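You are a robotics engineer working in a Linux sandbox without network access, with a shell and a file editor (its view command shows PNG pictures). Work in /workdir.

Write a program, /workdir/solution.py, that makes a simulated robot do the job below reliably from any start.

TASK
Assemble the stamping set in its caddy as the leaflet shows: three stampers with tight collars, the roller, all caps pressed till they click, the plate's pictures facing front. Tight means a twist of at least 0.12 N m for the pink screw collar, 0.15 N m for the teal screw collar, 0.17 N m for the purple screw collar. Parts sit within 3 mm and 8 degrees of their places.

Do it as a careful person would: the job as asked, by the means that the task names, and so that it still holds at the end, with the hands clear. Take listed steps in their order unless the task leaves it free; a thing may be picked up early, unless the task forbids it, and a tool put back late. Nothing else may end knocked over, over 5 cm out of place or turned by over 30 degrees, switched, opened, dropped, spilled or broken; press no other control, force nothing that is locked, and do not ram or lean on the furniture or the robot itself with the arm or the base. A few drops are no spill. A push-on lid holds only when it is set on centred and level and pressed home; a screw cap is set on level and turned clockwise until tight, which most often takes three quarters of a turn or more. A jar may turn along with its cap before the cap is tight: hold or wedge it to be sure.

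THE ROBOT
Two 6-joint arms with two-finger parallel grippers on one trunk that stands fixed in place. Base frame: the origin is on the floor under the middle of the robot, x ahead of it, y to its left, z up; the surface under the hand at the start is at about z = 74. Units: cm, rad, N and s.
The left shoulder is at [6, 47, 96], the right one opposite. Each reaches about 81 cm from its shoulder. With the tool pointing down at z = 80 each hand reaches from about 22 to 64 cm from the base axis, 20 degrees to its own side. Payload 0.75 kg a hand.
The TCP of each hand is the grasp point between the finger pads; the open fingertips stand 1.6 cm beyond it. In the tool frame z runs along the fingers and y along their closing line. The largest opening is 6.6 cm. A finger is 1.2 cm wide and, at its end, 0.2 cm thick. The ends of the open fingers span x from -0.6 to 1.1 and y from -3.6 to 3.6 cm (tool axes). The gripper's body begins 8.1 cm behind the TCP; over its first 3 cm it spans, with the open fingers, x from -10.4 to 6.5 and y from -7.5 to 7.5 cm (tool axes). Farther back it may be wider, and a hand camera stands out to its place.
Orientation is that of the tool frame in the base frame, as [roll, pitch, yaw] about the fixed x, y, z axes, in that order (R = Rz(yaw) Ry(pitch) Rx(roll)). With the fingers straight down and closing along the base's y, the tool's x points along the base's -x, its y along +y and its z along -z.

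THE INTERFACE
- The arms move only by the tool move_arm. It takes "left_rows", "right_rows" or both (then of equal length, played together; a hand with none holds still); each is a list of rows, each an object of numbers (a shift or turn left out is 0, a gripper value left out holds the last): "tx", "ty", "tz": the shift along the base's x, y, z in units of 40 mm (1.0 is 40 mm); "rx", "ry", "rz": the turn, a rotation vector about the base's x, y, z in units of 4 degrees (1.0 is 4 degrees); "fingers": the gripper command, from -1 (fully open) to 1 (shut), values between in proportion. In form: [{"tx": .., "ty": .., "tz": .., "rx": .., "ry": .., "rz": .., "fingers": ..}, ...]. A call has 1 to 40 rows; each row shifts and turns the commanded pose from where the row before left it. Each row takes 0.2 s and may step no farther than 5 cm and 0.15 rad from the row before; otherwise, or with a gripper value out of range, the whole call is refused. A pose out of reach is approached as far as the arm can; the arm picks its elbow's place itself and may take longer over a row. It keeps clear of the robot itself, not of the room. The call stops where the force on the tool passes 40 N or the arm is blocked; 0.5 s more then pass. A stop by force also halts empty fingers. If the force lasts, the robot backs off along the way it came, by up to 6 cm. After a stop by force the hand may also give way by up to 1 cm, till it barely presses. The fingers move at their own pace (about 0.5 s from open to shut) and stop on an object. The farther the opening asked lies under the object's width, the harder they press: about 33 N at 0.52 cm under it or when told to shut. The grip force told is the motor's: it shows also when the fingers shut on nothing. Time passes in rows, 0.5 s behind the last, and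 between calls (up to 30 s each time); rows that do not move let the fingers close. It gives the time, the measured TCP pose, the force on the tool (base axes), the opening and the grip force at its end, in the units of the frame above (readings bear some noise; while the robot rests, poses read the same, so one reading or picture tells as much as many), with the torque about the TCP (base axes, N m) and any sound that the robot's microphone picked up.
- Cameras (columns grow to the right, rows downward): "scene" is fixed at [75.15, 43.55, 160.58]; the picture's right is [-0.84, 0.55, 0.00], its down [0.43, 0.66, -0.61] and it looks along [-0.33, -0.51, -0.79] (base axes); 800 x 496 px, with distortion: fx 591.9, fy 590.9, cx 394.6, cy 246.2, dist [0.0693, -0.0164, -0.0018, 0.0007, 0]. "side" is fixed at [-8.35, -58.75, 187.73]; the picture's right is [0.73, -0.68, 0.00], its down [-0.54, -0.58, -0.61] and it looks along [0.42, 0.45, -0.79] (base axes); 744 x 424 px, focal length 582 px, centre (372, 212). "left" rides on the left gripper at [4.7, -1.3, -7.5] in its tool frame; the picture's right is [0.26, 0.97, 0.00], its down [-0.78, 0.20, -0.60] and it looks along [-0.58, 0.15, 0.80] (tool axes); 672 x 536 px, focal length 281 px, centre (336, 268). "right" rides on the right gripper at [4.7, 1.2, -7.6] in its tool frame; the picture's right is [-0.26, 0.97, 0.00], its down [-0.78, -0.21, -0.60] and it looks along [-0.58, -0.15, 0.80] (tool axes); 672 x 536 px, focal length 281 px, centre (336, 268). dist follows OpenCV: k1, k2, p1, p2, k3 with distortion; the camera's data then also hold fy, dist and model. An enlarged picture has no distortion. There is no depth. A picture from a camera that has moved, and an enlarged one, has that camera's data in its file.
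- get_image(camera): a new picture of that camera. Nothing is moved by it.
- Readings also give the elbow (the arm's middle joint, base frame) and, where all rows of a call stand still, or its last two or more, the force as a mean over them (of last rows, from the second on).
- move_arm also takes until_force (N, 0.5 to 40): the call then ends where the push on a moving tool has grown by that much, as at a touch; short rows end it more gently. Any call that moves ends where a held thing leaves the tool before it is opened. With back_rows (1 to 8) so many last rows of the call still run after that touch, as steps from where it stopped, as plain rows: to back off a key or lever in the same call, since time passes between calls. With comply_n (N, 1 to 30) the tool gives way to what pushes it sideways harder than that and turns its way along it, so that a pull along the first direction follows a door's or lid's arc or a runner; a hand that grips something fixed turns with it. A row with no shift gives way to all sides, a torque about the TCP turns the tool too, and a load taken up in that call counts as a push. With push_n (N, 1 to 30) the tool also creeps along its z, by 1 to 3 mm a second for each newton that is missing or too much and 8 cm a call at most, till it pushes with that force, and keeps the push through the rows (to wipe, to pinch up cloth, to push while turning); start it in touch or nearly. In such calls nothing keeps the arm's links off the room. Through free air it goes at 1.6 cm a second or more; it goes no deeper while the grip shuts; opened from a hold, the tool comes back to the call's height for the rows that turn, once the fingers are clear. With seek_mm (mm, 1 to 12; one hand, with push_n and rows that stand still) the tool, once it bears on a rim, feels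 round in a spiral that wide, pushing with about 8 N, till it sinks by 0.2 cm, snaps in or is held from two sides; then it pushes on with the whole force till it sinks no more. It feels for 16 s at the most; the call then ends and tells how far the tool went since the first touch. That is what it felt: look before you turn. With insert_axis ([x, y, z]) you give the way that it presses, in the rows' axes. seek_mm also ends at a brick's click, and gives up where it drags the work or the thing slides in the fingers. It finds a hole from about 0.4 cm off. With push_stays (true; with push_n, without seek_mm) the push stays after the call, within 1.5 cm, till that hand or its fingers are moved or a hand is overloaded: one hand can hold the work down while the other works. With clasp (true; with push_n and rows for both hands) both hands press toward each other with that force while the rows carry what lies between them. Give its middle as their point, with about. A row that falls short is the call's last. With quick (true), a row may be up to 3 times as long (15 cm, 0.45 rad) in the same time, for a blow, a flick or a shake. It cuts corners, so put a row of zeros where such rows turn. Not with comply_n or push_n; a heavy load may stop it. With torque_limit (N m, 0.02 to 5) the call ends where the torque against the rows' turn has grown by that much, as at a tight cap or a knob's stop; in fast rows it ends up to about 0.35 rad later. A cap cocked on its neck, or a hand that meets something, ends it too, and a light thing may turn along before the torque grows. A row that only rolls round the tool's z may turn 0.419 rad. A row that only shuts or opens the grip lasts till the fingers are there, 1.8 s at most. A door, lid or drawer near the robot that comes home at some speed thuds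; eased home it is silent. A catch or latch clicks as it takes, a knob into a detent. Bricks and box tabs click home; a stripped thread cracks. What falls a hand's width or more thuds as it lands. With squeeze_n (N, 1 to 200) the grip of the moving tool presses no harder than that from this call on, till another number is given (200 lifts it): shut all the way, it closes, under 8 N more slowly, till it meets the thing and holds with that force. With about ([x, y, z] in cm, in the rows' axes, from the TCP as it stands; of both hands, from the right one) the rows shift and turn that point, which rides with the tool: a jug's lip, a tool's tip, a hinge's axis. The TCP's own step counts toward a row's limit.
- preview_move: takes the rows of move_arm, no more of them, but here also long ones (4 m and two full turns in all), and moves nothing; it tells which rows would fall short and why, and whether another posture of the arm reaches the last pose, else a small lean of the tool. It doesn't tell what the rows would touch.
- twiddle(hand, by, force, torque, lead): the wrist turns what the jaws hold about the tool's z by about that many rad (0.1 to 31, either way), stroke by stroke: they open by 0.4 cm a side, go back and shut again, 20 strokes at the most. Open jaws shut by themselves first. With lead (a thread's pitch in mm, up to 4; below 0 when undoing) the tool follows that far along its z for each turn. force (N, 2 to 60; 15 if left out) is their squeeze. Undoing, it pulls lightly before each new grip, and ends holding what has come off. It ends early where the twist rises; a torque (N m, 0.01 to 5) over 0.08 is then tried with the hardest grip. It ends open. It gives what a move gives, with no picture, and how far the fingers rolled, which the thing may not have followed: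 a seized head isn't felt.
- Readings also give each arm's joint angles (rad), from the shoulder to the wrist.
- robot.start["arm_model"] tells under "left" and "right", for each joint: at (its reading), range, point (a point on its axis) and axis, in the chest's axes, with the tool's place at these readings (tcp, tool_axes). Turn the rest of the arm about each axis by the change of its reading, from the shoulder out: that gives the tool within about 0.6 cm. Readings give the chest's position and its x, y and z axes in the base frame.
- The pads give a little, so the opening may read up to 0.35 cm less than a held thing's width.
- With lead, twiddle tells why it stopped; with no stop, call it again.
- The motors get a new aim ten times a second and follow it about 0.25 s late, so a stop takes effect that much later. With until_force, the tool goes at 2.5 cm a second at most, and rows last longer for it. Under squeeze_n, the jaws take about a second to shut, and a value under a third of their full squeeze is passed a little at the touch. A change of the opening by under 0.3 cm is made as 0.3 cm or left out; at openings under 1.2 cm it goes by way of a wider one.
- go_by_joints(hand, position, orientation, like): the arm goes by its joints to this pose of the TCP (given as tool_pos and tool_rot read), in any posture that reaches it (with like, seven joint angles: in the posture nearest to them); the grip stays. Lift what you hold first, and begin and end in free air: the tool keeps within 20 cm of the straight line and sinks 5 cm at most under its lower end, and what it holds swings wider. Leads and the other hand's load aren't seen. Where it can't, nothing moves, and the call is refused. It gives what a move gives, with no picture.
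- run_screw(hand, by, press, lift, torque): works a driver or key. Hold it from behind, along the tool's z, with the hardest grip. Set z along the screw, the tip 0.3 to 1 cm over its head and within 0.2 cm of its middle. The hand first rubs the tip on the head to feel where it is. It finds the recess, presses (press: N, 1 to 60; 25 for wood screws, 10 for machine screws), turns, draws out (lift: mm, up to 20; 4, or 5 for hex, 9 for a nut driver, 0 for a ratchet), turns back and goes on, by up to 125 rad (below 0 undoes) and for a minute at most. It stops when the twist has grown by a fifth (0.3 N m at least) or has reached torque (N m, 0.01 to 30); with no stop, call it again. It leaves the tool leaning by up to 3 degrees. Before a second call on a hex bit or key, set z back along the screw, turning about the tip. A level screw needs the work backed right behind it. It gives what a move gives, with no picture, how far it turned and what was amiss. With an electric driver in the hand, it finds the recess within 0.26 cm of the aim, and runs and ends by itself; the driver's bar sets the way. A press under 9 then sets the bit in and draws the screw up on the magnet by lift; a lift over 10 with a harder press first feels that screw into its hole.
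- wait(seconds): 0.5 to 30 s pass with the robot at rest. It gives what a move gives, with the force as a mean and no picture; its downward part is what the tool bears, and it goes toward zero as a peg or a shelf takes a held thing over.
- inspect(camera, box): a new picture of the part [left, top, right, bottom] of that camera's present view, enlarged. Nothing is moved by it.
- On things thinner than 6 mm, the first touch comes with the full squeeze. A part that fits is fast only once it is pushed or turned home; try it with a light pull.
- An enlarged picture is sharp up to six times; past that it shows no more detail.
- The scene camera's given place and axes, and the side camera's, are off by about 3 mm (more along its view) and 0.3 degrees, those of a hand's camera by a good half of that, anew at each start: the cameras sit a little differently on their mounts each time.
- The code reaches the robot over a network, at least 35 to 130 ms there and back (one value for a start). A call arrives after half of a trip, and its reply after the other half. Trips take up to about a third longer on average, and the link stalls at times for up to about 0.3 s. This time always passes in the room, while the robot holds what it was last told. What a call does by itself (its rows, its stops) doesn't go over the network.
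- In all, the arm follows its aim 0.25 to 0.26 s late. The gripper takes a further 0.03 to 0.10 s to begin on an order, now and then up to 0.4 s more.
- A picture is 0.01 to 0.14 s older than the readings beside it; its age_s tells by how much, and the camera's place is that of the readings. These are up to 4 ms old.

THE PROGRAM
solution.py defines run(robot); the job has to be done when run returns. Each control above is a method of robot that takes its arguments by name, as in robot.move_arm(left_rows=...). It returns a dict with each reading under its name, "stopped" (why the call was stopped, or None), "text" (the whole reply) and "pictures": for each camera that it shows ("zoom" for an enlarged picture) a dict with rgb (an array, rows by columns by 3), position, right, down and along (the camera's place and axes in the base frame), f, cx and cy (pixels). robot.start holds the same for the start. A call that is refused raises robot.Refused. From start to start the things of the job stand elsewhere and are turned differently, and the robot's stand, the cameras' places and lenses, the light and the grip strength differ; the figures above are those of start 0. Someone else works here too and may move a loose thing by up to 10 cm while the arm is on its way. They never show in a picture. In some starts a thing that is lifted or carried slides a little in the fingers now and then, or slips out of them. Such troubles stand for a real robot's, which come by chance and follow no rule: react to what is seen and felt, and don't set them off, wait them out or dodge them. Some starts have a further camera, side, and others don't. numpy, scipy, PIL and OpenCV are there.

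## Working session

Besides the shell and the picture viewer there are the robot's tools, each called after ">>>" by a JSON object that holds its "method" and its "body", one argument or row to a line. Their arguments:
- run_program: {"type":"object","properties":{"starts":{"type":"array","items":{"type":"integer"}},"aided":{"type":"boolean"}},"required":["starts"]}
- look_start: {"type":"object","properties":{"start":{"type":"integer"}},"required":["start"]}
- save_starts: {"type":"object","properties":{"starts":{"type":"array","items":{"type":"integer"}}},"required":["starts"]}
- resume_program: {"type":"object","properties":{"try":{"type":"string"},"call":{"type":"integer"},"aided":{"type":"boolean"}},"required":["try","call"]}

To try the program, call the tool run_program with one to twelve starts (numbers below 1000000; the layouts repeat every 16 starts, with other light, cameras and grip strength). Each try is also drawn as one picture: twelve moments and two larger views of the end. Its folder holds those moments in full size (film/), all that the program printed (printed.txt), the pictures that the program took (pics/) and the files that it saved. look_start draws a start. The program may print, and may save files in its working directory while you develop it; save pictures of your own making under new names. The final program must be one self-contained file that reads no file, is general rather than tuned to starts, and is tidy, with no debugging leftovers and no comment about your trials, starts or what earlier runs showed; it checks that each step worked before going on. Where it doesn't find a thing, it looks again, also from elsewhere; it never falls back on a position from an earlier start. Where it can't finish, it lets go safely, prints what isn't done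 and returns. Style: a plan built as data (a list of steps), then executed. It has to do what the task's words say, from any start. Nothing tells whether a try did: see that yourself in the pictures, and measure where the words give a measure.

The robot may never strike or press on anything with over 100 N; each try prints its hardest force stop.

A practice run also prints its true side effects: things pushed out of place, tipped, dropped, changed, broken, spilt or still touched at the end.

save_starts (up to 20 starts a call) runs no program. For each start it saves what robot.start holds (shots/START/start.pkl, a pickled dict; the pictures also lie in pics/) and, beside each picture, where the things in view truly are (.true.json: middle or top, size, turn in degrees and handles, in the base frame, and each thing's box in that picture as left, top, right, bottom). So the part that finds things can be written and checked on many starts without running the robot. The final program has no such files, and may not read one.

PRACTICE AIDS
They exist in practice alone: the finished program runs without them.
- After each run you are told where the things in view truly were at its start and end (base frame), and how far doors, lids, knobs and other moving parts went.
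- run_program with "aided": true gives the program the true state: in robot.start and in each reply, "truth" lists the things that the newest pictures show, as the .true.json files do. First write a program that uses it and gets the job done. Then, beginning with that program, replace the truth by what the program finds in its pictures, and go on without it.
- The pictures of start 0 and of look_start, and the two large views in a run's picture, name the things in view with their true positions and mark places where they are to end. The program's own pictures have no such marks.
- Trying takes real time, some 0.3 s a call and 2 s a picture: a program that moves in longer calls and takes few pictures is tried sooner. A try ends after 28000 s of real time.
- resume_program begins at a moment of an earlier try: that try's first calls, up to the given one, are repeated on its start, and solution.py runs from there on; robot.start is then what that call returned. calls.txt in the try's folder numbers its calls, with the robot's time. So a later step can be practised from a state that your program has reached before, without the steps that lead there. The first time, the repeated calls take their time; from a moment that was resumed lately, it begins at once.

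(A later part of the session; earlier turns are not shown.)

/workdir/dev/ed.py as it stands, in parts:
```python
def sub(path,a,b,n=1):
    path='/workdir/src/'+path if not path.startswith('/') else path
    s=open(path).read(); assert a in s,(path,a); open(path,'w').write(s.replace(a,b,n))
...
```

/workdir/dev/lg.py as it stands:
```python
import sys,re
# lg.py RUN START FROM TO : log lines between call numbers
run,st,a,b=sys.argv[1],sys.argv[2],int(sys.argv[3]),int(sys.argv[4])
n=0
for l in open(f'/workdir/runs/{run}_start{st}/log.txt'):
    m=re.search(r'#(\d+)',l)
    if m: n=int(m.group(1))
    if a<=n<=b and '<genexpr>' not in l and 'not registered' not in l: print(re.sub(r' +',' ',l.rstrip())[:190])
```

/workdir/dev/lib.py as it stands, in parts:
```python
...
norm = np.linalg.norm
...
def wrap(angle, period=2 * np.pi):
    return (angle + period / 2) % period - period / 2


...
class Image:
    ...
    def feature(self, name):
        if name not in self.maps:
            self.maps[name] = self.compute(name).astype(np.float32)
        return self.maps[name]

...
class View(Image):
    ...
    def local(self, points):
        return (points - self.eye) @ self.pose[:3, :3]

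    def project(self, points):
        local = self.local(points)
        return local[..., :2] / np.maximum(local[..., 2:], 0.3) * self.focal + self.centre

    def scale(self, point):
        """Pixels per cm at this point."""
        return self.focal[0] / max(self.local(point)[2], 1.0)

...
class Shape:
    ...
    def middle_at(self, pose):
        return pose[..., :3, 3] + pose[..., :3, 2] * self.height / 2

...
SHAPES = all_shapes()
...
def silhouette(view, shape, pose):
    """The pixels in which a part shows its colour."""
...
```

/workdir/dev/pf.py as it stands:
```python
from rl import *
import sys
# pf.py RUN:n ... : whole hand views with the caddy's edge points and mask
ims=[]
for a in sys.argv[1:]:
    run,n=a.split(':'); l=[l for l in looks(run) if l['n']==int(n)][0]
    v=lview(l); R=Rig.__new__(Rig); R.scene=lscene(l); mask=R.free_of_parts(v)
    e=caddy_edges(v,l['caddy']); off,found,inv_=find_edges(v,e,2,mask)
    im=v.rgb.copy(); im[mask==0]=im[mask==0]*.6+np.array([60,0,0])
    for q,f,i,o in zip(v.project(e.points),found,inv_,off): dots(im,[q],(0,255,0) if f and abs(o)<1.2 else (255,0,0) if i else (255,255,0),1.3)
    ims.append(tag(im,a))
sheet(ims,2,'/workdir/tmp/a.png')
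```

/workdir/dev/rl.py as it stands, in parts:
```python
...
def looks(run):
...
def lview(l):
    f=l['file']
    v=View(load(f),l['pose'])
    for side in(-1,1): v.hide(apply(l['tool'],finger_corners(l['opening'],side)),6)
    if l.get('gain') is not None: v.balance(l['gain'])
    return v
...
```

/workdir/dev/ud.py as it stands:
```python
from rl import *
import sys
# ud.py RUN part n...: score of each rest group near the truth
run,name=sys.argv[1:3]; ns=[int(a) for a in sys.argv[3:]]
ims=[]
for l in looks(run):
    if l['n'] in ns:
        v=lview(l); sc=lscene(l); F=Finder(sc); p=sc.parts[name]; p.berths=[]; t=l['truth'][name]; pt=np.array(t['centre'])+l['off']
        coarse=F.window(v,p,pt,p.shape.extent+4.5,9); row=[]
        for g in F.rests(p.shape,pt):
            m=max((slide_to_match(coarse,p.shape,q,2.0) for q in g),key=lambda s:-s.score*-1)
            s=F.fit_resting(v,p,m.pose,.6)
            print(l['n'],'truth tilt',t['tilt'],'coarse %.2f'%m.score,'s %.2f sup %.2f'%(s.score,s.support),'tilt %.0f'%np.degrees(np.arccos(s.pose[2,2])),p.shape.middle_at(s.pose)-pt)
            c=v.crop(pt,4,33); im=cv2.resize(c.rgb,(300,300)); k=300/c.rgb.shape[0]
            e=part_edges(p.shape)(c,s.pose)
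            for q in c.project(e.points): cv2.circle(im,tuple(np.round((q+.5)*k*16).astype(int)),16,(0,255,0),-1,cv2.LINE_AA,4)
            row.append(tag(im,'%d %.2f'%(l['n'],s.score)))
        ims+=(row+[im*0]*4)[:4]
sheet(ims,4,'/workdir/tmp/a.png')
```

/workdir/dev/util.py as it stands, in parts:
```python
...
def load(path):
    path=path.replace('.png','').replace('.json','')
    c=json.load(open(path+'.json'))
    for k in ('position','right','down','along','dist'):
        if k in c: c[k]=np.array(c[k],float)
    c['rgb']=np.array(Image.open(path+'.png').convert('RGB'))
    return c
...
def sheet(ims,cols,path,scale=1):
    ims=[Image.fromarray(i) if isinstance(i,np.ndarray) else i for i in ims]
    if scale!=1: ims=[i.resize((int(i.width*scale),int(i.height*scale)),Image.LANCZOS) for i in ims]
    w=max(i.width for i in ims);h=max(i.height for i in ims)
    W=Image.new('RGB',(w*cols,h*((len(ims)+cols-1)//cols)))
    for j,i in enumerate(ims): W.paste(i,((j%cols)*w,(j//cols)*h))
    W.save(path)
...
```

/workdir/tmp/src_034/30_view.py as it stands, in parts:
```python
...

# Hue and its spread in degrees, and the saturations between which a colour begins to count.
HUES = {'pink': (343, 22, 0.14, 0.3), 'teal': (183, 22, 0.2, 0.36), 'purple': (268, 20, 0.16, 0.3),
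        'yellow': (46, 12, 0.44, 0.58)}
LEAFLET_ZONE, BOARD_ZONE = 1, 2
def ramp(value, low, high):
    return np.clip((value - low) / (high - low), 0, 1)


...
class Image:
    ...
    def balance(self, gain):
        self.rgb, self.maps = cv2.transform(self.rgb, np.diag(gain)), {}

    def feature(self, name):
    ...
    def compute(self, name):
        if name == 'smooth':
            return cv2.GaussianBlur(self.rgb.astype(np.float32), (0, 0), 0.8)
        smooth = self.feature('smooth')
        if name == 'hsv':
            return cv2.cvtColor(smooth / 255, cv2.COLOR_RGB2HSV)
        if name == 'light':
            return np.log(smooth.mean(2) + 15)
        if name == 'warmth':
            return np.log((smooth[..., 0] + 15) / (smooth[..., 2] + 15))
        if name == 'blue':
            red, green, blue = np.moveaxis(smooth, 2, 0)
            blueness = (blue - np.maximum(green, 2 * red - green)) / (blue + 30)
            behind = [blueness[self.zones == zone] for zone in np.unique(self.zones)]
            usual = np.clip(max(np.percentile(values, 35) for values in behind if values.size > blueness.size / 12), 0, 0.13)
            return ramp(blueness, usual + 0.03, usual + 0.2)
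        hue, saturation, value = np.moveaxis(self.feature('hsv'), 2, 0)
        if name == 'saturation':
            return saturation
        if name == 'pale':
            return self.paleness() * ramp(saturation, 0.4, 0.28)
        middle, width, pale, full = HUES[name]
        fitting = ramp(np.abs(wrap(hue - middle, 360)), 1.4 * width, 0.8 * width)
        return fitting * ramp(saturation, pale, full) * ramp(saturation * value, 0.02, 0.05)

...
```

```bash
cd /workdir; python dev/lg.py 040 91 0 900 | head -130; cd dev; python pf.py 040_start91:198 040_start91:378
```

```text
 #99 survey 257s caddy [53.42 -2.02 77.2 ] leaflet [69.39 -8.66]
 pink barrel [67.6 21.72 75.23] s0.87 az 4 err [-0.02 0.14 0.03] tilt 87/87
 teal barrel [68.38 15.59 75.56] s0.71 az 1 err [ 0.16 -0.09 -0.04] tilt 88/87
 teal jelly [38.43 26.61 76.14] s0.87 az 119 err [-0.09 0.03 0.14] tilt 98/0
 purple barrel [46.83 26.58 76.95] s0.54 az 78 err [ 0.01 -0.09 -0.45] tilt 2/0 dyaw -4
 purple jelly [51.84 18.64 76.5 ] s0.80 az 113 err [ 0.02 -0.24 0.5 ] tilt 100/0
STEP 1 put teal barrel #99 t149
 grasp left tilt 47 az 0 camz -0.7 q [-0.61 1.11 0.95 0.94 0.58 -1.32] h0.9 rise 3.4 66 11.5s
 restate True left [ -5. 14. -38. -15. 13. 20.] -> [ -5. 13. -19. -2. 5. 4.]
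 #107 locate s0.71 [68.7 15.68 75.51] err [ 0.48 0. -0.09] tilt 87/87
 grasp left tilt 48 az 2 camz -0.7 q [-0.61 1.12 0.94 0.99 0.6 -1.38] h0.9 rise 3.5 66 0.1s
 #111 locate s0.71 [68.97 15.72 75.51] err [ 0.75 0.04 -0.09] tilt 87/87
 #117 held s0.44 sup0.28 w3.33 foot [1.21 0.1 0.14] err [ 0.61 0.17 -0.05] tilt 86/88
 #119 held s0.75 sup0.68 w3.33 foot [1.09 0.11 0.12] err [ 0.65 0.17 -0.01] tilt 87/88
 place rest [35.62 18.64 76.29] up [0.86 0.5 0.05] v13.2 left tilt 48 az 32 camz -0.7 q [-1.11 0.69 1.86 1.07 1.06 -2.44]
 #124 held s0.71 sup0.58 w3.33 foot [1.13 0.1 0.14] err [ 0.48 0.45 -0.16] tilt 86/88
 #127 held s0.62 sup0.62 w3.33 foot [1.11 0.07 0.13] err [ 0.44 0.49 -0.14] tilt 87/88
 #127 insert from [ 0.09 -0.08 0.61] [ 0.4 -0.1 0.1] true [-0.35 -0.57 0.77]
 #128 INS teal barrel rest 0.06 F [-2. 3. 3.] | 16 d6,-8
 grasp left tilt 42 az -150 camz 0.7 q [-0.4 0.87 1.38 -0.54 1.44 -0.71] h4.4 rise 3.3 66 0.4s
 #137 locate s0.81 [37.68 19.37 76.49] err [ 0.25 -0. 0.09] tilt 86/88
 grasp left tilt 48 az -150 camz 0.7 q [-0.39 0.94 1.31 -0.6 1.55 -0.68] h4.4 rise 3.3 66 0.2s
 #141 locate s0.81 [37.67 19.36 76.41] err [ 0.25 -0.02 0.01] tilt 87/88
 #145 down [ 0.16 -0.08 0.45] [-0.38 0.94 1.3 -0.61 1.56 -0.67] F [-4.3 2.1 8.9]
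 #147 held s0.76 sup0.62 w3.25 foot [2.94 0.1 4.63] err [ 0.29 -0.04 0.08] tilt 88/87
 #149 held s0.73 sup0.57 w3.25 foot [2.94 0.11 4.7 ] err [ 0.21 -0.07 0.04] tilt 88/88
 place seat left tilt 39 az -2 camz -0.6 q [-0.94 0.95 1.02 0.74 0.87 -1.38]
 #154 held s0.80 sup0.75 w3.25 foot [2.96 0.15 4.68] err [ 0.11 -0.02 0.12] tilt 0/1 dyaw -0
 land 4 [ 0.11 -0.2 0.1 ] trim [-0. 0. 8. 6. -2. -9.]
 #163 held s0.73 sup0.72 w3.25 foot [2.98 0.15 4.63] err [ 0.06 -0. 0.06] tilt 0/1 dyaw 0
 #172 held s0.75 sup0.74 w3.25 foot [2.98 0.15 4.61] err [ 0.1 -0.02 0.09] tilt 0/1 dyaw 1
 #181 held s0.73 sup0.69 w3.25 foot [2.96 0.16 4.61] err [0.07 0.04 0.11] tilt 0/0 dyaw 0
 #184 held s0.76 sup0.75 w3.25 foot [2.99 0.16 4.58] err [0.07 0.06 0.07] tilt 0/0 dyaw 1
 #184 insert from [-0.05 -0.04 1.97] [-0.2 0.4 -0.3] true [-0.09 -0.1 1.9 ]
 #187 INS teal barrel seat 0.12 F [-5. 7. 6.] | -1 d3,6 | 10 d2,-1 | 22 d0,1
 #192 measure_seated teal barrel s0.67 sup0.63 moved [0.05 0.01 0.06] err [0.11 0.01 0.06] tilt 2/0 dyaw 0
 => truth [51.6, 1.9, 78.2] tilt 0 yaw -90.0 off seat [ 0.01 0. -0. ]
STEP 0 put purple barrel #192 t321
 grasp left tilt 35 az 71 camz -0.6 q [-0.7 0.75 1.46 0.63 1.27 -2.27] h4.4 rise 2.4 1 0.5s
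 TROUBLE #198 the purple barrel is not where it was
 #255 survey 68s caddy [53.42 -2.02 77.2 ] leaflet [69.39 -8.66]
 pink barrel [67.6 21.72 75.23] s0.86 az 4 err [-0.02 0.14 0.03] tilt 87/87
 teal jelly [38.43 26.61 76.14] s0.89 az 119 err [-0.09 0.03 0.14] tilt 98/0
 purple barrel [46.86 26.63 77.05] s0.53 az 119 err [ 0.04 -0.05 -0.35] tilt 2/0 dyaw -0
 purple jelly [51.84 18.64 76.5 ] s0.77 az 113 err [ 0.02 -0.24 0.5 ] tilt 100/0
 purple cap [37.55 10.01 75.74] s0.52 az 122 err [-0.07 0.03 -0.06] tilt 0/0
STEP 2 put pink barrel #255 t394
 grasp left tilt 48 az 5 camz -0.7 q [-0.5 1.09 1. 1.03 0.54 -1.38] h4.4 rise 2.9 66 27.1s
 #263 locate s0.91 [67.73 21.61 75.31] err [0.11 0.03 0.11] tilt 88/87
 grasp left tilt 47 az 5 camz -0.7 q [-0.5 1.11 0.96 0.95 0.57 -1.3 ] h4.4 rise 2.9 66 0.1s
 #269 locate s0.91 [67.79 21.58 75.31] err [0.17 0.01 0.11] tilt 88/87
 #277 held s0.78 sup0.72 w2.48 foot [ 3.63 -0.01 -2.06] err [ 0.33 -0.07 0.07] tilt 86/87
 #279 held s0.77 sup0.71 w2.48 foot [ 3.6 0.04 -2.09] err [ 0.35 -0.02 0.03] tilt 87/88
 place rest [35.62 18.64 75.89] up [0.86 0.5 0.05] v11.7 left tilt 47 az 29 camz -0.7 q [-1.03 0.67 1.9 1.16 0.97 -2.46]
 #284 held s0.79 sup0.75 w2.48 foot [ 3.64 0.03 -2.08] err [ 0.19 0.15 -0.05] tilt 86/87
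 land 1 [ 0.16 -0.13 0.11] trim [ 1. -0. 1. 0. -1. 1.]
 #287 held s0.90 sup0.94 w2.48 foot [ 3.62 -0.01 -2.37] err [0.05 0.03 0.01] tilt 89/88
 #287 insert from [ 0.01 -0.27 0.78] [-1.1 1.9 0.7] true [-0.05 -0.27 0.67]
 #288 INS pink barrel rest 0.07 F [-4. 5. 4.] | 17 d6,-4
 grasp left tilt 42 az -150 camz 0.7 q [-0.4 0.88 1.38 -0.54 1.44 -0.71] h4.4 rise 2.9 66 0.2s
 #297 locate s0.91 [38.13 19.9 76.17] err [0.21 0.02 0.17] tilt 87/87
 grasp left tilt 42 az -150 camz 0.7 q [-0.4 0.89 1.37 -0.54 1.45 -0.72] h4.4 rise 2.9 66 0.4s
 #301 locate s0.91 [38.17 19.89 76.21] err [0.25 0.01 0.21] tilt 87/87
 #309 held s0.77 sup0.80 w2.48 foot [3.55 0.03 3.95] err [0.35 0.01 0.24] tilt 87/87
 #310 move_arm STOP stopped in row 7 (left hand): the held thing left the tool; the commanded pose is now the measured one
 TROUBLE #311 stopped in row 7 (left hand): the held thing left the tool; the commanded pose is now the measured one
 #313 MOVED pink barrel [37.9, 20.8, 76.0] 87 -> [37.7, 21.4, 76.1] 90
 restate True left [ 4. 10. -18. 1. 9. -4.] -> [ 4. 8. -1. 1. -1. -3.]
 restate True right [ 3. -8. 18. -0. -7. -1.] -> [ 3. 5. -7. -1. 7. 1.]
 #370 survey 51s caddy [53.42 -2.02 77.2 ] leaflet [69.39 -8.66]
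 pink barrel [37.5 21.48 76.05] s0.72 az 24 err [-0.02 0.11 -0.05] tilt 85/90
 teal jelly [38.43 26.61 76.14] s0.90 az 119 err [-0.09 0.03 0.14] tilt 98/0
 purple barrel [46.89 26.69 76.99] s0.55 az 101 err [ 0.07 0.01 -0.41] tilt 2/0 dyaw -1
 purple jelly [51.84 18.64 76.5 ] s0.77 az 113 err [ 0.02 -0.24 0.5 ] tilt 100/0
 purple cap [37.55 10. 75.75] s0.52 az 108 err [-0.07 0.03 -0.05] tilt 0/0
STEP 0 put purple barrel #370 t568
 grasp left tilt 36 az 73 camz -0.6 q [-0.7 0.77 1.43 0.62 1.31 -2.31] h4.4 rise 2.4 1 0.3s
 TROUBLE #378 the purple barrel is not where it was
 restate True right [ 1. -4. 8. -1. 3. -5.] -> [ 2. 3. -5. -2. 7. -1.]
 #435 survey 47s caddy [53.42 -2.02 77.2 ] leaflet [69.39 -8.66]
 pink barrel [37.5 21.49 76.05] s0.73 az 24 err [-0.02 0.11 -0.05] tilt 84/90
 teal jelly [38.43 26.61 76.14] s0.90 az 119 err [-0.09 0.03 0.14] tilt 98/0
 purple barrel [46.84 26.68 76.99] s0.54 az 111 err [ 0.02 0.01 -0.41] tilt 2/0 dyaw -0
 purple jelly [51.84 18.64 76.5 ] s0.78 az 113 err [ 0.02 -0.24 0.5 ] tilt 100/0
 purple cap [37.54 10.01 75.74] s0.53 az 125 err [-0.08 0.03 -0.06] tilt 0/0
STEP 2 put pink barrel #435 t664
 grasp left tilt 2 az -131 camz 0.0 q [-0.69 0.53 1.87 -0.03 0.77 -1.09] h0.9 rise 3.3 66 9.8s
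 #443 locate s0.73 [37.53 21.45 76.08] err [ 0.01 0.08 -0.02] tilt 84/90
 grasp left tilt 28 az 180 camz -0.4 q [-0.53 0.8 1.4 -0.22 1.4 2.14] h4.4 rise 3.0 66 0.1s
 grasp left tilt 28 az 180 camz -0.4 q [-0.53 0.8 1.4 -0.22 1.4 2.14] h4.4 rise 3.0 66 0.1s
 #449 locate s0.73 [37.75 21.35 76.09] err [ 0.23 -0.03 -0.01] tilt 85/90
 grasp left tilt 11 az -145 camz -0.2 q [-0.64 0.56 1.83 -0.22 0.86 2.14] h0.9 rise 3.2 66 0.2s
 #453 locate s0.73 [37.7 21.33 76.14] err [ 0.18 -0.05 0.04] tilt 87/90
 #459 held s0.93 sup0.90 w2.10 foot [-0.39 0.05 1.13] err [ 0.19 -0.01 0.03] tilt 87/90
 #461 held s0.88 sup0.81 w2.10 foot [-0.39 0.05 1.13] err [ 0.16 0. -0.03] tilt 87/90
 place rest [57.36 21.39 75.89] up [0. 1. 0.05] v9.9 left tilt 11 az -98 camz -0.2 q [-0.39 1. 0.94 -0.19 1.19 1.22]
 #466 held s0.89 sup0.85 w2.10 foot [-0.38 0.07 1.12] err [0. 0.01 0.05] tilt 88/89
 land 1 [-0.2 0.13 -0.3 ] trim [ 0. 0. -0. 0. 0. -0.]
 #469 held s0.92 sup0.91 w2.10 foot [-0.39 0.06 1.13] err [-0.02 0.04 0.12] tilt 86/89
 #469 insert from [-0.24 0.14 0.15] [0.9 0.3 0.4] true [-0.24 0.09 0.07]
 #470 INS pink barrel rest 0.13 F [-4. 1. 7.] | 23 d-12,7
 grasp left tilt 50 az -90 camz 0.8 q [-0.1 0.99 1.24 -1. 1.13 -1.12] h4.4 rise 2.9 66 0.1s
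 #479 locate s0.73 [57.29 24.12 76.17] err [0.07 0.04 0.07] tilt 87/90
 grasp left tilt 50 az -90 camz 0.8 q [-0.1 0.98 1.24 -1. 1.13 -1.13] h4.4 rise 2.9 66 0.1s
 #485 locate s0.73 [57.3 24.13 76.14] err [0.08 0.06 0.04] tilt 86/90
 #493 held s0.61 sup0.44 w2.48 foot [3.22 0.04 4.37] err [0.09 0.08 0.05] tilt 86/90
 #495 held s0.58 sup0.37 w2.48 foot [3.26 0.09 4.37] err [0.05 0.08 0.04] tilt 87/90
 place seat left tilt 38 az -0 camz -0.6 q [-0.86 0.81 1.31 0.82 0.74 -1.45]
 #500 held s0.61 sup0.51 w2.48 foot [3.31 0.1 4.35] err [ 0.04 -0.01 0.09] tilt 1/3 dyaw 29
 #509 held s0.63 sup0.52 w2.48 foot [3.33 0.1 4.33] err [ 0. -0.02 0.13] tilt 0/3 dyaw 29
 #512 held s0.66 sup0.55 w2.48 foot [3.34 0.12 4.33] err [-0.01 0.05 0.13] tilt 1/2 dyaw 29
 #512 insert from [-0. -0.02 2.13] [0.4 0.3 0.1] true [ 0.02 -0.1 2. ]
 #513 INS pink barrel seat 1.43 F [ 0. -1. 5.] | 38 d9,-13
 #516 held s0.61 sup0.49 w2.48 foot [3.35 0.11 4.32] err [ 0.01 -0.03 0.11] tilt 0/3 dyaw -30
 place seat left tilt 40 az -2 camz -0.6 q [-0.86 0.79 1.35 0.87 0.7 -1.5 ]
 #521 held s0.57 sup0.43 w2.48 foot [3.36 0.11 4.31] err [ 0.08 -0. 0.04] tilt 0/2 dyaw -30
 #524 held s0.66 sup0.55 w2.48 foot [3.36 0.11 4.31] err [-0.02 -0.03 0.09] tilt 0/2 dyaw -30
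 #524 insert from [0. 0. 2.09] [ 0.2 -0.1 0.1] true [0.02 0.02 2. ]
 #525 INS pink barrel seat 1.42 F [-1. 0. 7.] | 37 d12,0
 #528 held s0.63 sup0.48 w2.48 foot [3.39 0.11 4.29] err [-0. -0.01 0.11] tilt 0/3 dyaw -30
 place seat left tilt 40 az -2 camz -0.6 q [-0.86 0.79 1.36 0.89 0.69 -1.51]
 #533 held s0.58 sup0.45 w2.48 foot [3.41 0.1 4.27] err [0.07 0.01 0.06] tilt 0/3 dyaw -30
 #536 held s0.61 sup0.51 w2.48 foot [3.43 0.1 4.24] err [-0.01 -0.03 0.12] tilt 0/3 dyaw -30
 #536 insert from [-0.04 -0.05 2.12] [-0. 0.3 0.3] true [-0.02 -0.01 2. ]
 #538 INS pink barrel seat 1.37 F [-6. 7. 13.] | 33 d5,-6 | 112 d50,-8
 #541 held s0.60 sup0.49 w2.48 foot [3.85 0.11 3.7 ] err [-0. 0.04 0.15] tilt 9/9 dyaw -29
 place seat left tilt 51 az -2 camz -0.8 q [-0.91 0.8 1.47 1.32 0.68 -1.94]
 #546 held s0.58 sup0.44 w2.48 foot [3.86 0.11 3.69] err [ 0.02 -0.05 0.12] tilt 0/0 dyaw -29
 #551 held s0.66 sup0.61 w2.48 foot [3.86 0.12 3.69] err [ 0.04 -0.03 0.11] tilt 0/0 dyaw -29
 #551 insert from [-0.03 0.03 2.11] [-0.1 0.1 0. ] true [-0.06 0.07 2. ]
```

View /workdir/tmp/a.png

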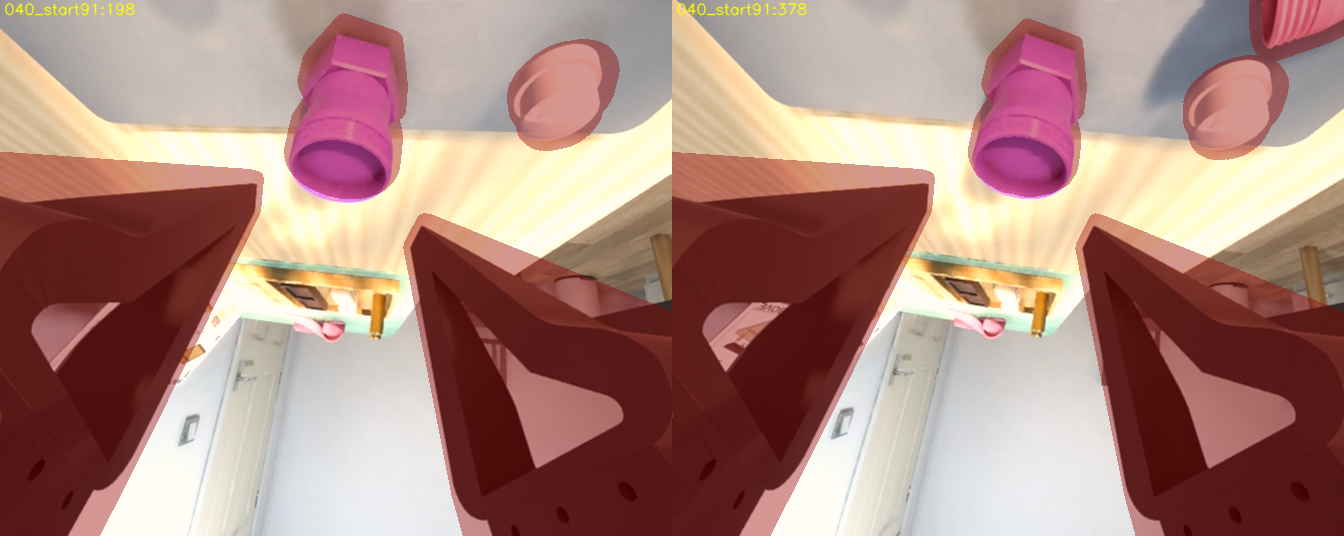

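```bash
cd /workdir/dev; cat > t1.py <<'E'
from rl import *
L=looks('040_start91')
ims=[]
for l in L:
    if l['n'] in (198,):
        print(l['gain'])
        raw=load(l['file'])['rgb']; v=lview(l)
        for (x,y) in ((355,50),(350,100),(340,125),(340,170),(300,160),(380,170)):
            print(raw[y,x],v.rgb[y,x],v.feature('hsv')[y,x],v.feature('purple')[y,x])
        ims+=[raw,v.rgb]
import glob
for c in ('scene','side'):
    ims.append(cv2.resize(load(f'/workdir/runs/040_start91/pics/000_{c}.png')['rgb'],(672,420)))
sheet(ims,2,'/workdir/tmp/a.png')
E
python t1.py; sed -n '/def white_balance/,/^def /p' ../src/35_caddy.py; cat dv.py | head -40
```

```text
[1.05 0.99 0.96]
[215 129 241] [225 128 231] [296.55   0.44   0.9 ] 0.0
[227 140 252] [238 139 242] [297.26   0.43   0.95] 0.0
[237 145 253] [248 144 243] [303.47   0.42   0.98] 0.0
[200 121 255] [210 120 245] [283.48   0.51   0.96] 1.0
[150  85 190] [157  84 182] [284.62   0.54   0.71] 0.9485524
[ 69  45 115] [ 72  45 110] [265.79   0.6    0.44] 1.0
def white_balance(view, caddy):
    """The gains for red, green and blue that give the caddy's top its true tint, or None if too little of it shows."""
    points, signs = CADDY_PATTERN
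    pixels = view.project(apply(caddy, points[signs > 0]))
    colours = view.sample(view.rgb, pixels)[view.sample(view.clear, pixels) > 0]
    if len(colours) < 30:
        return None
    gain = CADDY_TINT / np.maximum(np.median(colours, 0), 1)
    return gain / gain.mean()


def caddy_look(view):
from lib import *
import pickle,time,glob,json
from util import load,truth,sheet
np.set_printoptions(precision=2,suppress=True,linewidth=200)
def dots(im,uv,col=(0,255,0),r=1.):
    for u in np.clip(uv,-1e3,1e4): cv2.circle(im,(int(u[0]*16),int(u[1]*16)),int(16*r),col,-1,cv2.LINE_AA,4)
    return im
def shot(s,cam='scene'):
    p=pickle.load(open(f'/workdir/shots/{s}/start.pkl','rb'))['pictures'][cam]
    return View(p,upright_pose(camera_of(p)))
def pics(run):
    P=pickle.load(open(glob.glob(f'/workdir/runs/{run:03d}_*/pics.pkl')[0],'rb'))
    for p in P: p['pic']['rgb']=cv2.imdecode(p['pic']['png'],1)
    return P
def tag(im,t):
    im=np.ascontiguousarray(im).copy(); cv2.putText(im,t,(4,14),0,.5,(255,255,0),1,cv2.LINE_AA); return im
def rpics(d):
    P=pickle.load(open(f'/workdir/runs/{d}/pics.pkl','rb'))
    for p in P: p['pic']['rgb']=cv2.imdecode(p['pic']['png'],1)
    return P
```

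View /workdir/tmp/a.png

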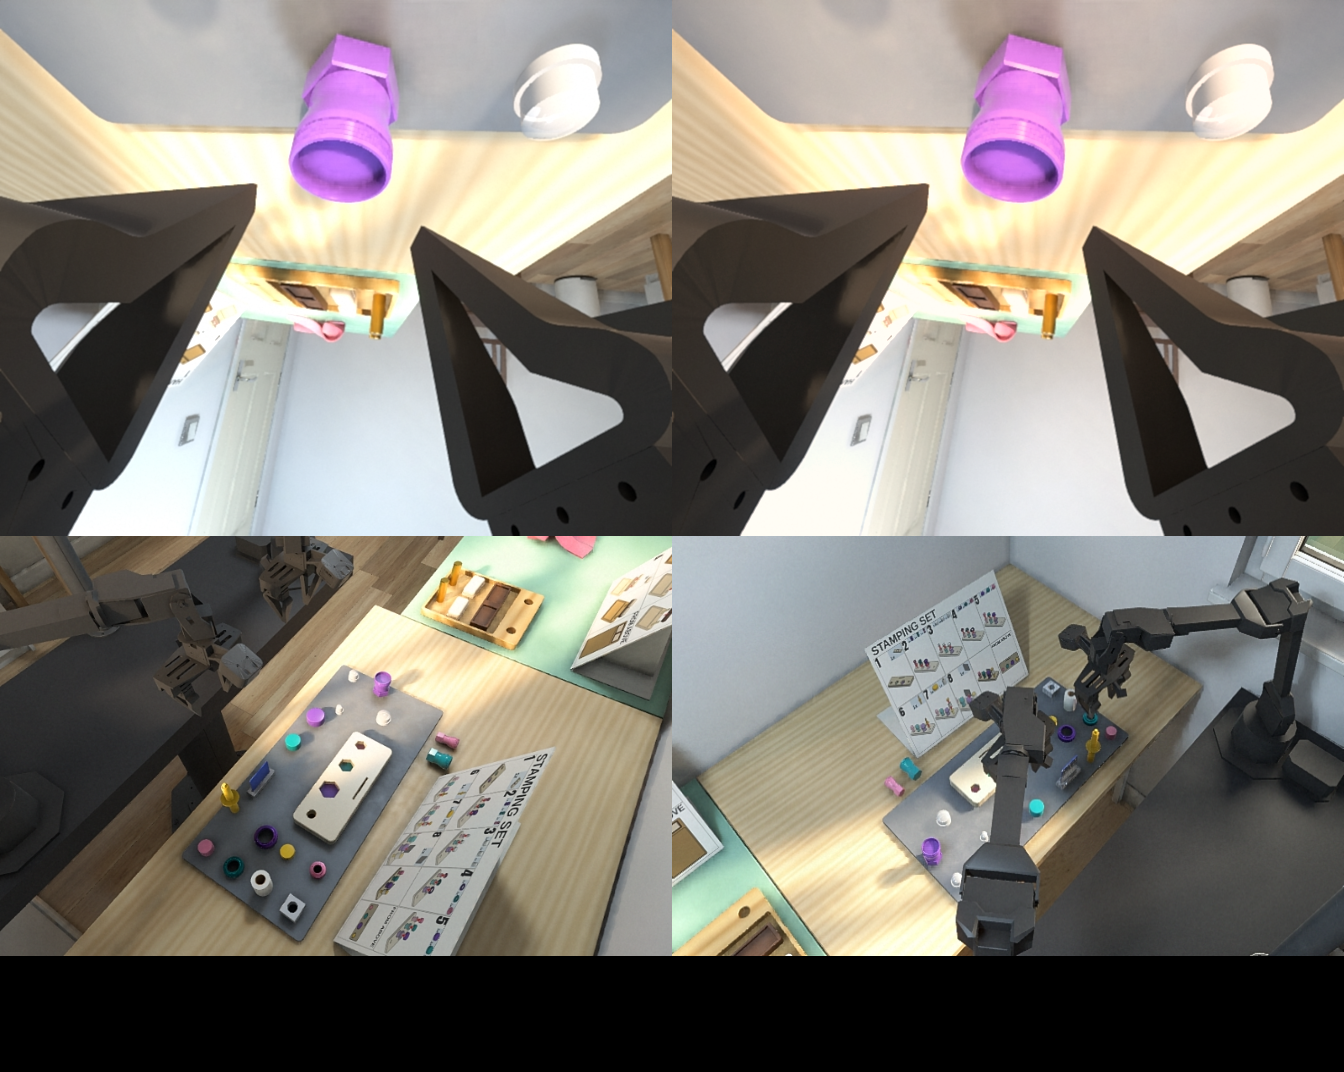

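```bash
cd /workdir/dev; cat > hue.py <<'E'
from rl import *
import sys,os
runs=sorted(glob.glob('/workdir/runs/0[2-4]*_start*/looks.pkl'))
seen=set()
for f in runs[::-1]:
    run=f.split('/')[-2]; st=run.split('start')[1]
    if st in seen: continue
    try: L=looks(run)
    except Exception as e: continue
    if len(L)<30 or 'file' not in L[0]: continue
    seen.add(st); out={}
    for l in L[::3]:
        v=None
        for n,t in l['truth'].items():
            if n not in SHAPES or n==l['held'] or t['tilt']>8: continue
            sh=SHAPES[n]
            if sh.colour=='pale' or l['parts'][n][1] or l['parts'][n][0] is None: continue
            c=np.array(t['centre'])+l['off']
            if norm(sh.middle_at(l['parts'][n][0])-c)>.7: continue
            if v is None: v=lview(l)
            if v.local(c)[2]<5 or v.scale(c)<10: continue
            px=v.project(c[None])[0]
            if not(30<px[0]<640 and 30<px[1]<500): continue
            m=cv2.erode(silhouette(v,sh,l['parts'][n][0]),np.ones((7,7)))*v.clear
            if m.sum()<150: continue
            h=v.feature('hsv')[m>0]; h=h[(h[:,1]>.12)&(h[:,2]>.15)]
            if len(h)<100: continue
            mid={'purple':268,'pink':343,'teal':183,'yellow':46,'blue':230}[sh.colour]
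            out.setdefault(sh.colour,[]).append(np.r_[np.median(wrap(h[:,0]-mid,360))+mid,np.median(h[:,1])])
    print(run,' '.join('%s %s s%.2f'%(c,np.percentile(np.array(out[c])[:,0],[3,50,97]).round().astype(int),np.percentile(np.array(out[c])[:,1],3)) for c in('purple','pink','teal','yellow','blue') if c in out),flush=True)
E
timeout 550 python hue.py 2>&1 | grep -v ^pics
```

```text
040_start95 purple [262 264 269] s0.46 pink [334 335 339] s0.37 teal [184 186 187] s0.61 yellow [42 45 46] s0.61 blue [227 228 230] s0.61
040_start92 purple [263 263 264] s0.56 pink [344 344 344] s0.39 yellow [44 44 44] s0.76 blue [231 231 231] s0.49
040_start91 purple [266 285 321] s0.39 pink [335 335 335] s0.40 teal [176 184 184] s0.76 yellow [43 46 46] s0.69
040_start90 purple [262 265 266] s0.48 pink [334 337 343] s0.38 teal [184 185 185] s0.61 yellow [-96  43  46] s0.46 blue [227 229 232] s0.39
040_start89 purple [261 265 356] s0.38 pink [262 335 341] s0.38 teal [184 185 188] s0.68 yellow [43 45 46] s0.68 blue [227 228 228] s0.59
040_start86 purple [262 265 268] s0.48 pink [279 339 345] s0.40 teal [183 184 185] s0.65 yellow [44 46 52] s0.67 blue [228 229 230] s0.44
040_start85 purple [267 268 274] s0.40 pink [331 336 338] s0.39 teal [183 185 186] s0.65 yellow [43 46 49] s0.63 blue [229 230 374] s0.16
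040_start84 purple [262 263 267] s0.51 pink [210 333 337] s0.38 teal [184 185 187] s0.66 yellow [43 45 46] s0.70 blue [228 228 228] s0.60
040_start83 purple [259 261 264] s0.51 pink [273 333 339] s0.34 teal [184 187 188] s0.55 yellow [35 44 49] s0.34 blue [230 230 230] s0.63
040_start82 purple [262 264 266] s0.49 pink [305 341 349] s0.39 teal [184 185 187] s0.59 yellow [43 45 46] s0.67 blue [216 228 232] s0.25
040_start81 purple [261 264 264] s0.50 pink [334 336 338] s0.38 teal [179 186 186] s0.45 yellow [43 45 46] s0.64 blue [228 229 229] s0.56
040_start80 purple [264 266 276] s0.43 pink [267 337 347] s0.39 teal [181 184 187] s0.53 yellow [37 44 46] s0.29 blue [228 228 231] s0.43
034_start79 purple [264 265 265] s0.51 pink [336 338 339] s0.39 teal [182 184 185] s0.49 yellow [44 45 48] s0.68 blue [228 228 230] s0.63
034_start78 purple [263 264 265] s0.51 pink [334 336 339] s0.38 teal [184 185 186] s0.63 yellow [43 45 46] s0.65 blue [228 228 231] s0.56
034_start77 purple [261 266 267] s0.49 pink [266 335 342] s0.38 teal [183 184 186] s0.48 yellow [43 45 47] s0.67 blue [228 229 230] s0.44
034_start76 purple [263 265 265] s0.39 pink [284 339 341] s0.38 teal [184 186 187] s0.63 yellow [43 45 46] s0.68 blue [230 230 230] s0.58
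034_start75 purple [263 263 265] s0.46 pink [265 301 338] s0.39 teal [184 185 187] s0.66 yellow [42 45 46] s0.70 blue [229 229 229] s0.57
034_start73 purple [262 263 265] s0.49 pink [267 338 341] s0.38 teal [184 185 186] s0.56 yellow [43 45 46] s0.69 blue [227 228 230] s0.20
034_start70 purple [264 265 270] s0.51 pink [273 337 340] s0.40 teal [183 185 188] s0.62 yellow [43 45 46] s0.70 blue [228 229 231] s0.55
034_start69 purple [262 264 267] s0.35 pink [335 338 339] s0.41 teal [185 185 185] s0.65 yellow [-96  45  46] s0.38 blue [227 228 232] s0.42
034_start68 purple [263 264 264] s0.57 pink [266 335 394] s0.14 teal [184 185 186] s0.61 yellow [43 45 46] s0.69 blue [229 229 229] s0.56
034_start66 purple [261 262 265] s0.45 pink [265 336 345] s0.38 teal [184 186 188] s0.69 yellow [43 45 46] s0.65 blue [226 228 235] s0.34
034_start65 purple [261 264 266] s0.47 pink [336 338 338] s0.39 teal [184 185 187] s0.61 yellow [44 44 46] s0.65 blue [227 228 229] s0.64
034_start64 purple [260 261 266] s0.51 pink [265 333 346] s0.39 teal [181 186 189] s0.69 yellow [44 46 48] s0.69 blue [228 228 229] s0.60
029_start50 purple [260 261 263] s0.48 pink [334 337 343] s0.35 teal [183 185 187] s0.74 yellow [45 45 45] s0.75
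027_start63 purple [261 265 266] s0.50 pink [335 335 335] s0.38 teal [183 184 186] s0.54 yellow [44 45 46] s0.66 blue [229 229 230] s0.60
027_start58 purple [264 269 270] s0.46 pink [336 339 344] s0.38 teal [173 183 184] s0.34 yellow [-96  44  46] s0.36 blue [227 228 354] s0.22
027_start57 purple [258 259 259] s0.66 pink [261 263 334] s0.40 teal [184 187 189] s0.58 yellow [40 44 45] s0.52
027_start56 purple [262 262 268] s0.49 pink [259 339 343] s0.34 teal [178 186 189] s0.48 yellow [45 46 47] s0.69 blue [228 228 228] s0.58
027_start55 purple [262 264 266] s0.40 pink [285 337 341] s0.36 teal [183 185 194] s0.57 yellow [43 45 46] s0.66 blue [228 228 228] s0.66
027_start54 purple [262 264 267] s0.47 pink [265 336 338] s0.40 teal [184 186 188] s0.74 yellow [43 45 46] s0.66 blue [228 229 229] s0.58
027_start53 purple [262 268 286] s0.46 pink [332 334 337] s0.37 teal [181 184 185] s0.67 yellow [43 46 47] s0.72 blue [215 224 231] s0.18
027_start52 purple [264 270 272] s0.46 pink [333 335 337] s0.38 teal [182 184 256] s0.63 yellow [44 44 47] s0.74
027_start51 purple [261 263 265] s0.49 pink [336 337 343] s0.29 teal [183 186 186] s0.56 yellow [43 44 46] s0.67
027_start49 purple [261 264 265] s0.53 pink [336 336 338] s0.37 teal [185 185 186] s0.64 yellow [44 45 47] s0.70 blue [228 228 228] s0.67
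027_start48 purple [263 265 268] s0.45 pink [291 339 353] s0.32 teal [183 185 187] s0.44 yellow [42 44 46] s0.69 blue [228 228 228] s0.66
026_start46 purple [260 262 265] s0.54 pink [334 335 337] s0.39 teal [185 185 185] s0.62 yellow [45 45 45] s0.66 blue [229 229 229] s0.65
026_start43 purple [265 265 269] s0.50 pink [337 338 338] s0.41 teal [184 184 185] s0.89 yellow [42 44 45] s0.71 blue [228 228 229] s0.63
026_start42 purple [263 268 270] s0.47 pink [340 343 353] s0.37 teal [185 185 185] s0.70 yellow [-90 -86  44] s0.39 blue [228 228 228] s0.67
026_start41 purple [263 267 267] s0.52 pink [336 339 340] s0.41 teal [180 189 191] s0.54
026_start36 purple [264 264 264] s0.53 pink [185 186 341] s0.39 teal [184 185 185] s0.66 blue [228 229 230] s0.57
026_start35 purple [261 262 263] s0.67 pink [336 336 336] s0.40 teal [184 185 185] s0.56 yellow [45 45 45] s0.68
025_start39 purple [258 261 264] s0.46 pink [264 327 336] s0.38 teal [179 187 261] s0.65 yellow [42 43 48] s0.69 blue [225 225 226] s0.15
025_start38 purple [263 263 266] s0.48 pink [266 267 339] s0.35 teal [183 184 186] s0.66 yellow [45 45 46] s0.71 blue [230 230 230] s0.51
024_start45 purple [263 273 274] s0.50 pink [266 334 341] s0.40 teal [181 181 186] s0.67 yellow [43 44 44] s0.74
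024_start40 purple [261 263 266] s0.48 pink [268 337 338] s0.37 teal [180 185 339] s0.35 yellow [43 45 46] s0.63 blue [227 227 231] s0.53
024_start37 purple [265 266 268] s0.42 pink [336 337 338] s0.38 teal [183 184 185] s0.69 yellow [44 45 48] s0.65 blue [228 228 228] s0.62
024_start32 purple [262 266 267] s0.45 pink [334 337 396] s0.13 teal [182 184 186] s0.47 yellow [42 44 47] s0.68 blue [228 228 229] s0.56
023_start2 purple [264 265 266] s0.61 pink [283 346 351] s0.39 teal [184 186 187] s0.71 blue [227 227 227] s0.70
023_start12 purple [263 263 263] s0.53 pink [344 344 344] s0.42 yellow [44 44 44] s0.73
021_start1 purple [265 266 268] s0.45 pink [336 336 338] s0.39 teal [183 185 185] s0.53 yellow [42 43 46] s0.67
```

```bash
cd /workdir/dev; python - <<'E'
from ed import *
f='/workdir/src/30_view.py'
sub(f,"""# Hue and its spread in degrees, and the saturations between which a colour begins to count.
HUES = {'pink': (343, 22, 0.14, 0.3), 'teal': (183, 22, 0.2, 0.36), 'purple': (268, 20, 0.16, 0.3),
        'yellow': (46, 12, 0.44, 0.58)}""","""# Hue, its spread and its drift in glare, in degrees, and the saturations between which a colour begins to count.
HUES = {'pink': (343, 22, -5, 0.14, 0.3), 'teal': (183, 22, -8, 0.2, 0.36), 'purple': (268, 20, 26, 0.16, 0.3),
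        'yellow': (46, 12, 8, 0.44, 0.58)}""")
sub(f,"""        middle, width, pale, full = HUES[name]
        fitting = ramp(np.abs(wrap(hue - middle, 360)), 1.4 * width, 0.8 * width)
""","""        middle, width, drift, pale, full = HUES[name]
        drift = 0.5 * drift * ramp(value, 0.6, 0.9)
        fitting = ramp(np.abs(wrap(hue - middle - drift, 360)) - np.abs(drift), 1.4 * width, 0.8 * width)
""")
sub(f,"""        self.rgb, self.maps = cv2.transform(self.rgb, np.diag(gain)), {}
""","""        \"\"\"Scales red, green and blue; a channel that is overexposed stays so.\"\"\"
        curves = [np.interp(np.arange(256), (0, 190, 255), (0, min(190 * g, 254), 255)) for g in gain]
        self.rgb, self.maps = cv2.LUT(self.rgb, np.dstack(curves).round().astype(np.uint8)), {}
""")
E
cd ..; python build.py; cd dev; python ud.py 040_start91 "purple barrel" 198 378; cp ../tmp/a.png ../tmp/b.png; python ud.py 040_start91 "teal jelly" 198 378; python - <<'E'
import cv2,numpy as np
a=cv2.imread('/workdir/tmp/a.png');b=cv2.imread('/workdir/tmp/b.png')
cv2.imwrite('/workdir/tmp/a.png',np.r_[b[:300],a])
E
```

```text
198 truth tilt 0 coarse 0.93 s 0.87 sup 0.80 tilt 1 [0.07 0.03 0.07]
198 truth tilt 0 coarse 0.71 s 0.47 sup 0.37 tilt 88 [ 0.09  0.98 -0.42]
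198 truth tilt 0 coarse 0.91 s 0.59 sup 0.47 tilt 178 [0.1  0.17 0.06]
198 truth tilt 0 coarse 0.80 s 0.53 sup 0.34 tilt 10 [ 0.06  0.78 -0.23]
378 truth tilt 0 coarse 0.93 s 0.87 sup 0.81 tilt 1 [0.04 0.03 0.07]
378 truth tilt 0 coarse 0.71 s 0.48 sup 0.37 tilt 86 [ 0.35  0.9  -0.44]
378 truth tilt 0 coarse 0.90 s 0.61 sup 0.50 tilt 178 [0.15 0.09 0.1 ]
378 truth tilt 0 coarse 0.83 s 0.68 sup 0.48 tilt 6 [ 0.03  0.31 -0.04]
198 truth tilt 0 coarse 0.81 s 0.82 sup 0.80 tilt 0 [ 0.03 -0.05  0.13]
198 truth tilt 0 coarse 0.73 s 0.59 sup 0.50 tilt 98 [ 0.24 -0.62  0.12]
198 truth tilt 0 coarse 0.71 s 0.55 sup 0.55 tilt 180 [ 0.15 -0.37 -0.08]
378 truth tilt 0 coarse 0.77 s 0.84 sup 0.82 tilt 0 [ 0.03 -0.07  0.15]
378 truth tilt 0 coarse 0.71 s 0.60 sup 0.51 tilt 99 [ 0.27 -0.61  0.07]
378 truth tilt 0 coarse 0.68 s 0.56 sup 0.56 tilt 180 [ 0.28 -0.42 -0.  ]
```

View /workdir/tmp/a.png

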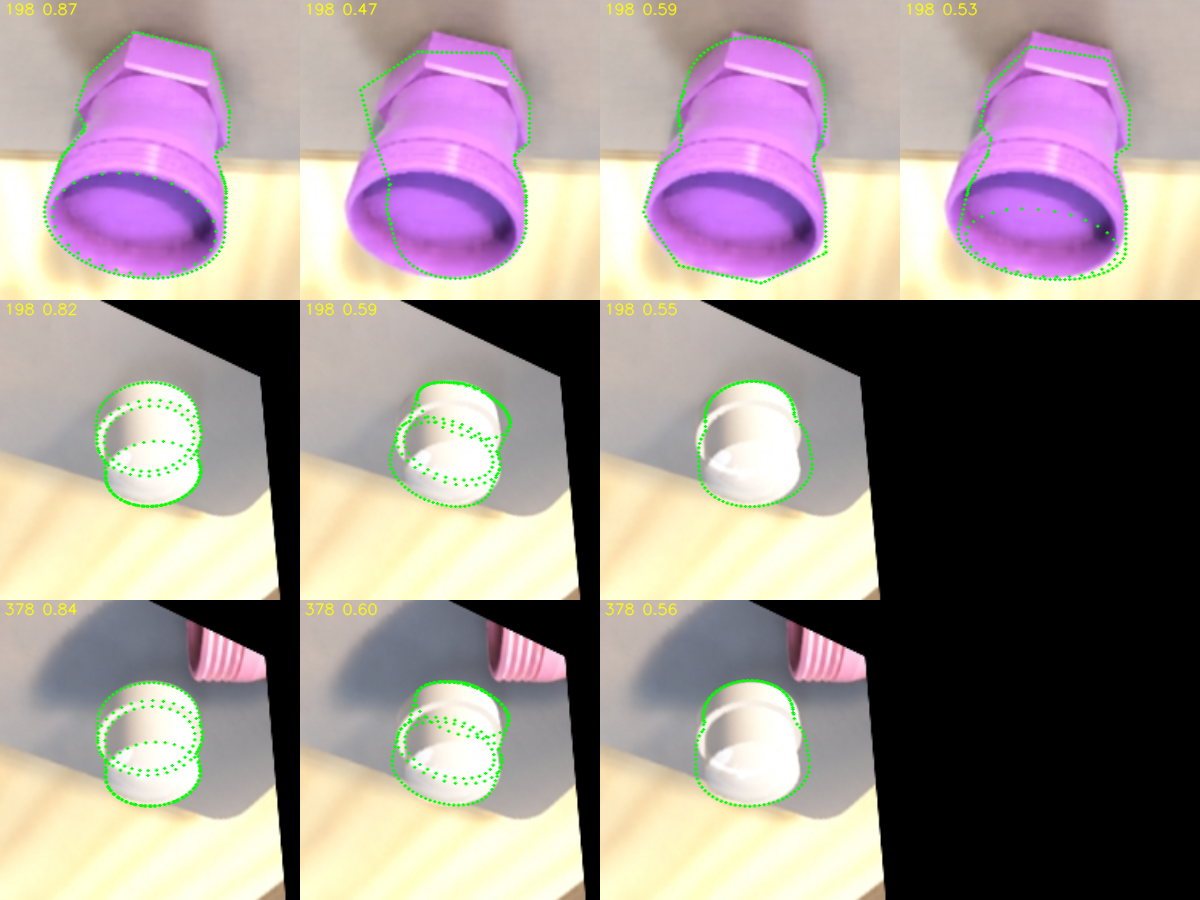

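```bash
cd /workdir; python dev/lg.py 040 91 590 900 | grep -v "purple\|jelly\|restate" | head -60; cd dev;  python pf.py 040_start91:746 040_start91:493
```

```text
 #590 held s0.59 sup0.43 w2.48 foot [3.9 0.16 3.61] err [0.1 0.02 0.09] tilt 0/3 dyaw -27
 #599 held s0.57 sup0.46 w2.48 foot [3.9 0.16 3.6 ] err [ 0.04 -0. 0.14] tilt 0/3 dyaw -28
 #599 insert from [-0.03 -0.02 2.14] [0. 0.3 0.1] true [-0.06 -0.02 2. ]
 #601 INS pink barrel seat 1.33 F [-6. 6. 12.] | 33 d-4,6 | 108 d34,-9
 #604 held s0.56 sup0.40 w2.48 foot [3.95 0.25 3.54] err [0.21 0.04 0.08] tilt 2/8 dyaw -27
 place rest [57.32 21.54 75.97] up [-0.01 1. 0.07] v100.0 left tilt 34 az -82 camz 0.6 q [-0.19 0.87 1.33 -0.73 0.92 -1.36]
 #610 held s0.55 sup0.45 w2.48 foot [3.93 0.3 3.53] err [-0.03 0.05 -0.11] tilt 86/94
 #613 held s0.56 sup0.47 w2.48 foot [3.94 0.3 3.51] err [ 0.02 0.02 -0.03] tilt 86/94
 #613 insert from [ 0.13 -0.04 0.64] [-0.3 -0.3 -0.4] true [ 0.12 -0.06 0.66]
 #614 INS pink barrel rest 0.24 F [0. 0. 3.] | 34 d35,-1
 TROUBLE #614 the pink barrel does not go in
 #673 survey 50s caddy [53.42 -2.02 77.2 ] leaflet [69.39 -8.66]
 pink barrel [51.5 8.27 78.2 ] s0.38 az 0 err [ -6.02 -15.7 2.1 ] tilt 0/90
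 grasp left tilt 36 az 73 camz -0.6 q [-0.7 0.77 1.43 0.62 1.31 -2.32] h4.4 rise 2.4 1 0.3s
 #738 survey 46s caddy [53.42 -2.02 77.2 ] leaflet [69.39 -8.66]
 pink barrel [51.5 8.27 78.2 ] s0.06 az 0 err [ -6.02 -15.7 2.1 ] tilt 0/90
STEP 2 put pink barrel #738 t1090
 grasp left tilt 22 az -75 camz -0.4 q [-0.63 0.86 1.12 -0.3 0.91 0.82] h4.4 rise 2.3 1 0.2s
 TROUBLE #746 the pink barrel is not where it was
 #803 survey 45s caddy [53.42 -2.02 77.2 ] leaflet [69.39 -8.66]
 pink barrel [51.5 8.27 78.2 ] s0.06 az 0 err [ -6.02 -15.7 2.1 ] tilt 0/90
 grasp left tilt 36 az 73 camz -0.6 q [-0.71 0.77 1.43 0.63 1.31 -2.31] h4.4 rise 2.4 1 0.3s
 #868 survey 45s caddy [53.42 -2.02 77.2 ] leaflet [69.39 -8.66]
 pink barrel [51.5 8.27 78.2 ] s0.06 az 0 err [ -6.02 -15.7 2.1 ] tilt 0/90
STEP 2 put pink barrel #868 t1275
 grasp left tilt 22 az -75 camz -0.4 q [-0.63 0.86 1.11 -0.3 0.91 0.82] h4.4 rise 2.3 1 0.2s
 TROUBLE #876 the pink barrel is not where it was
```

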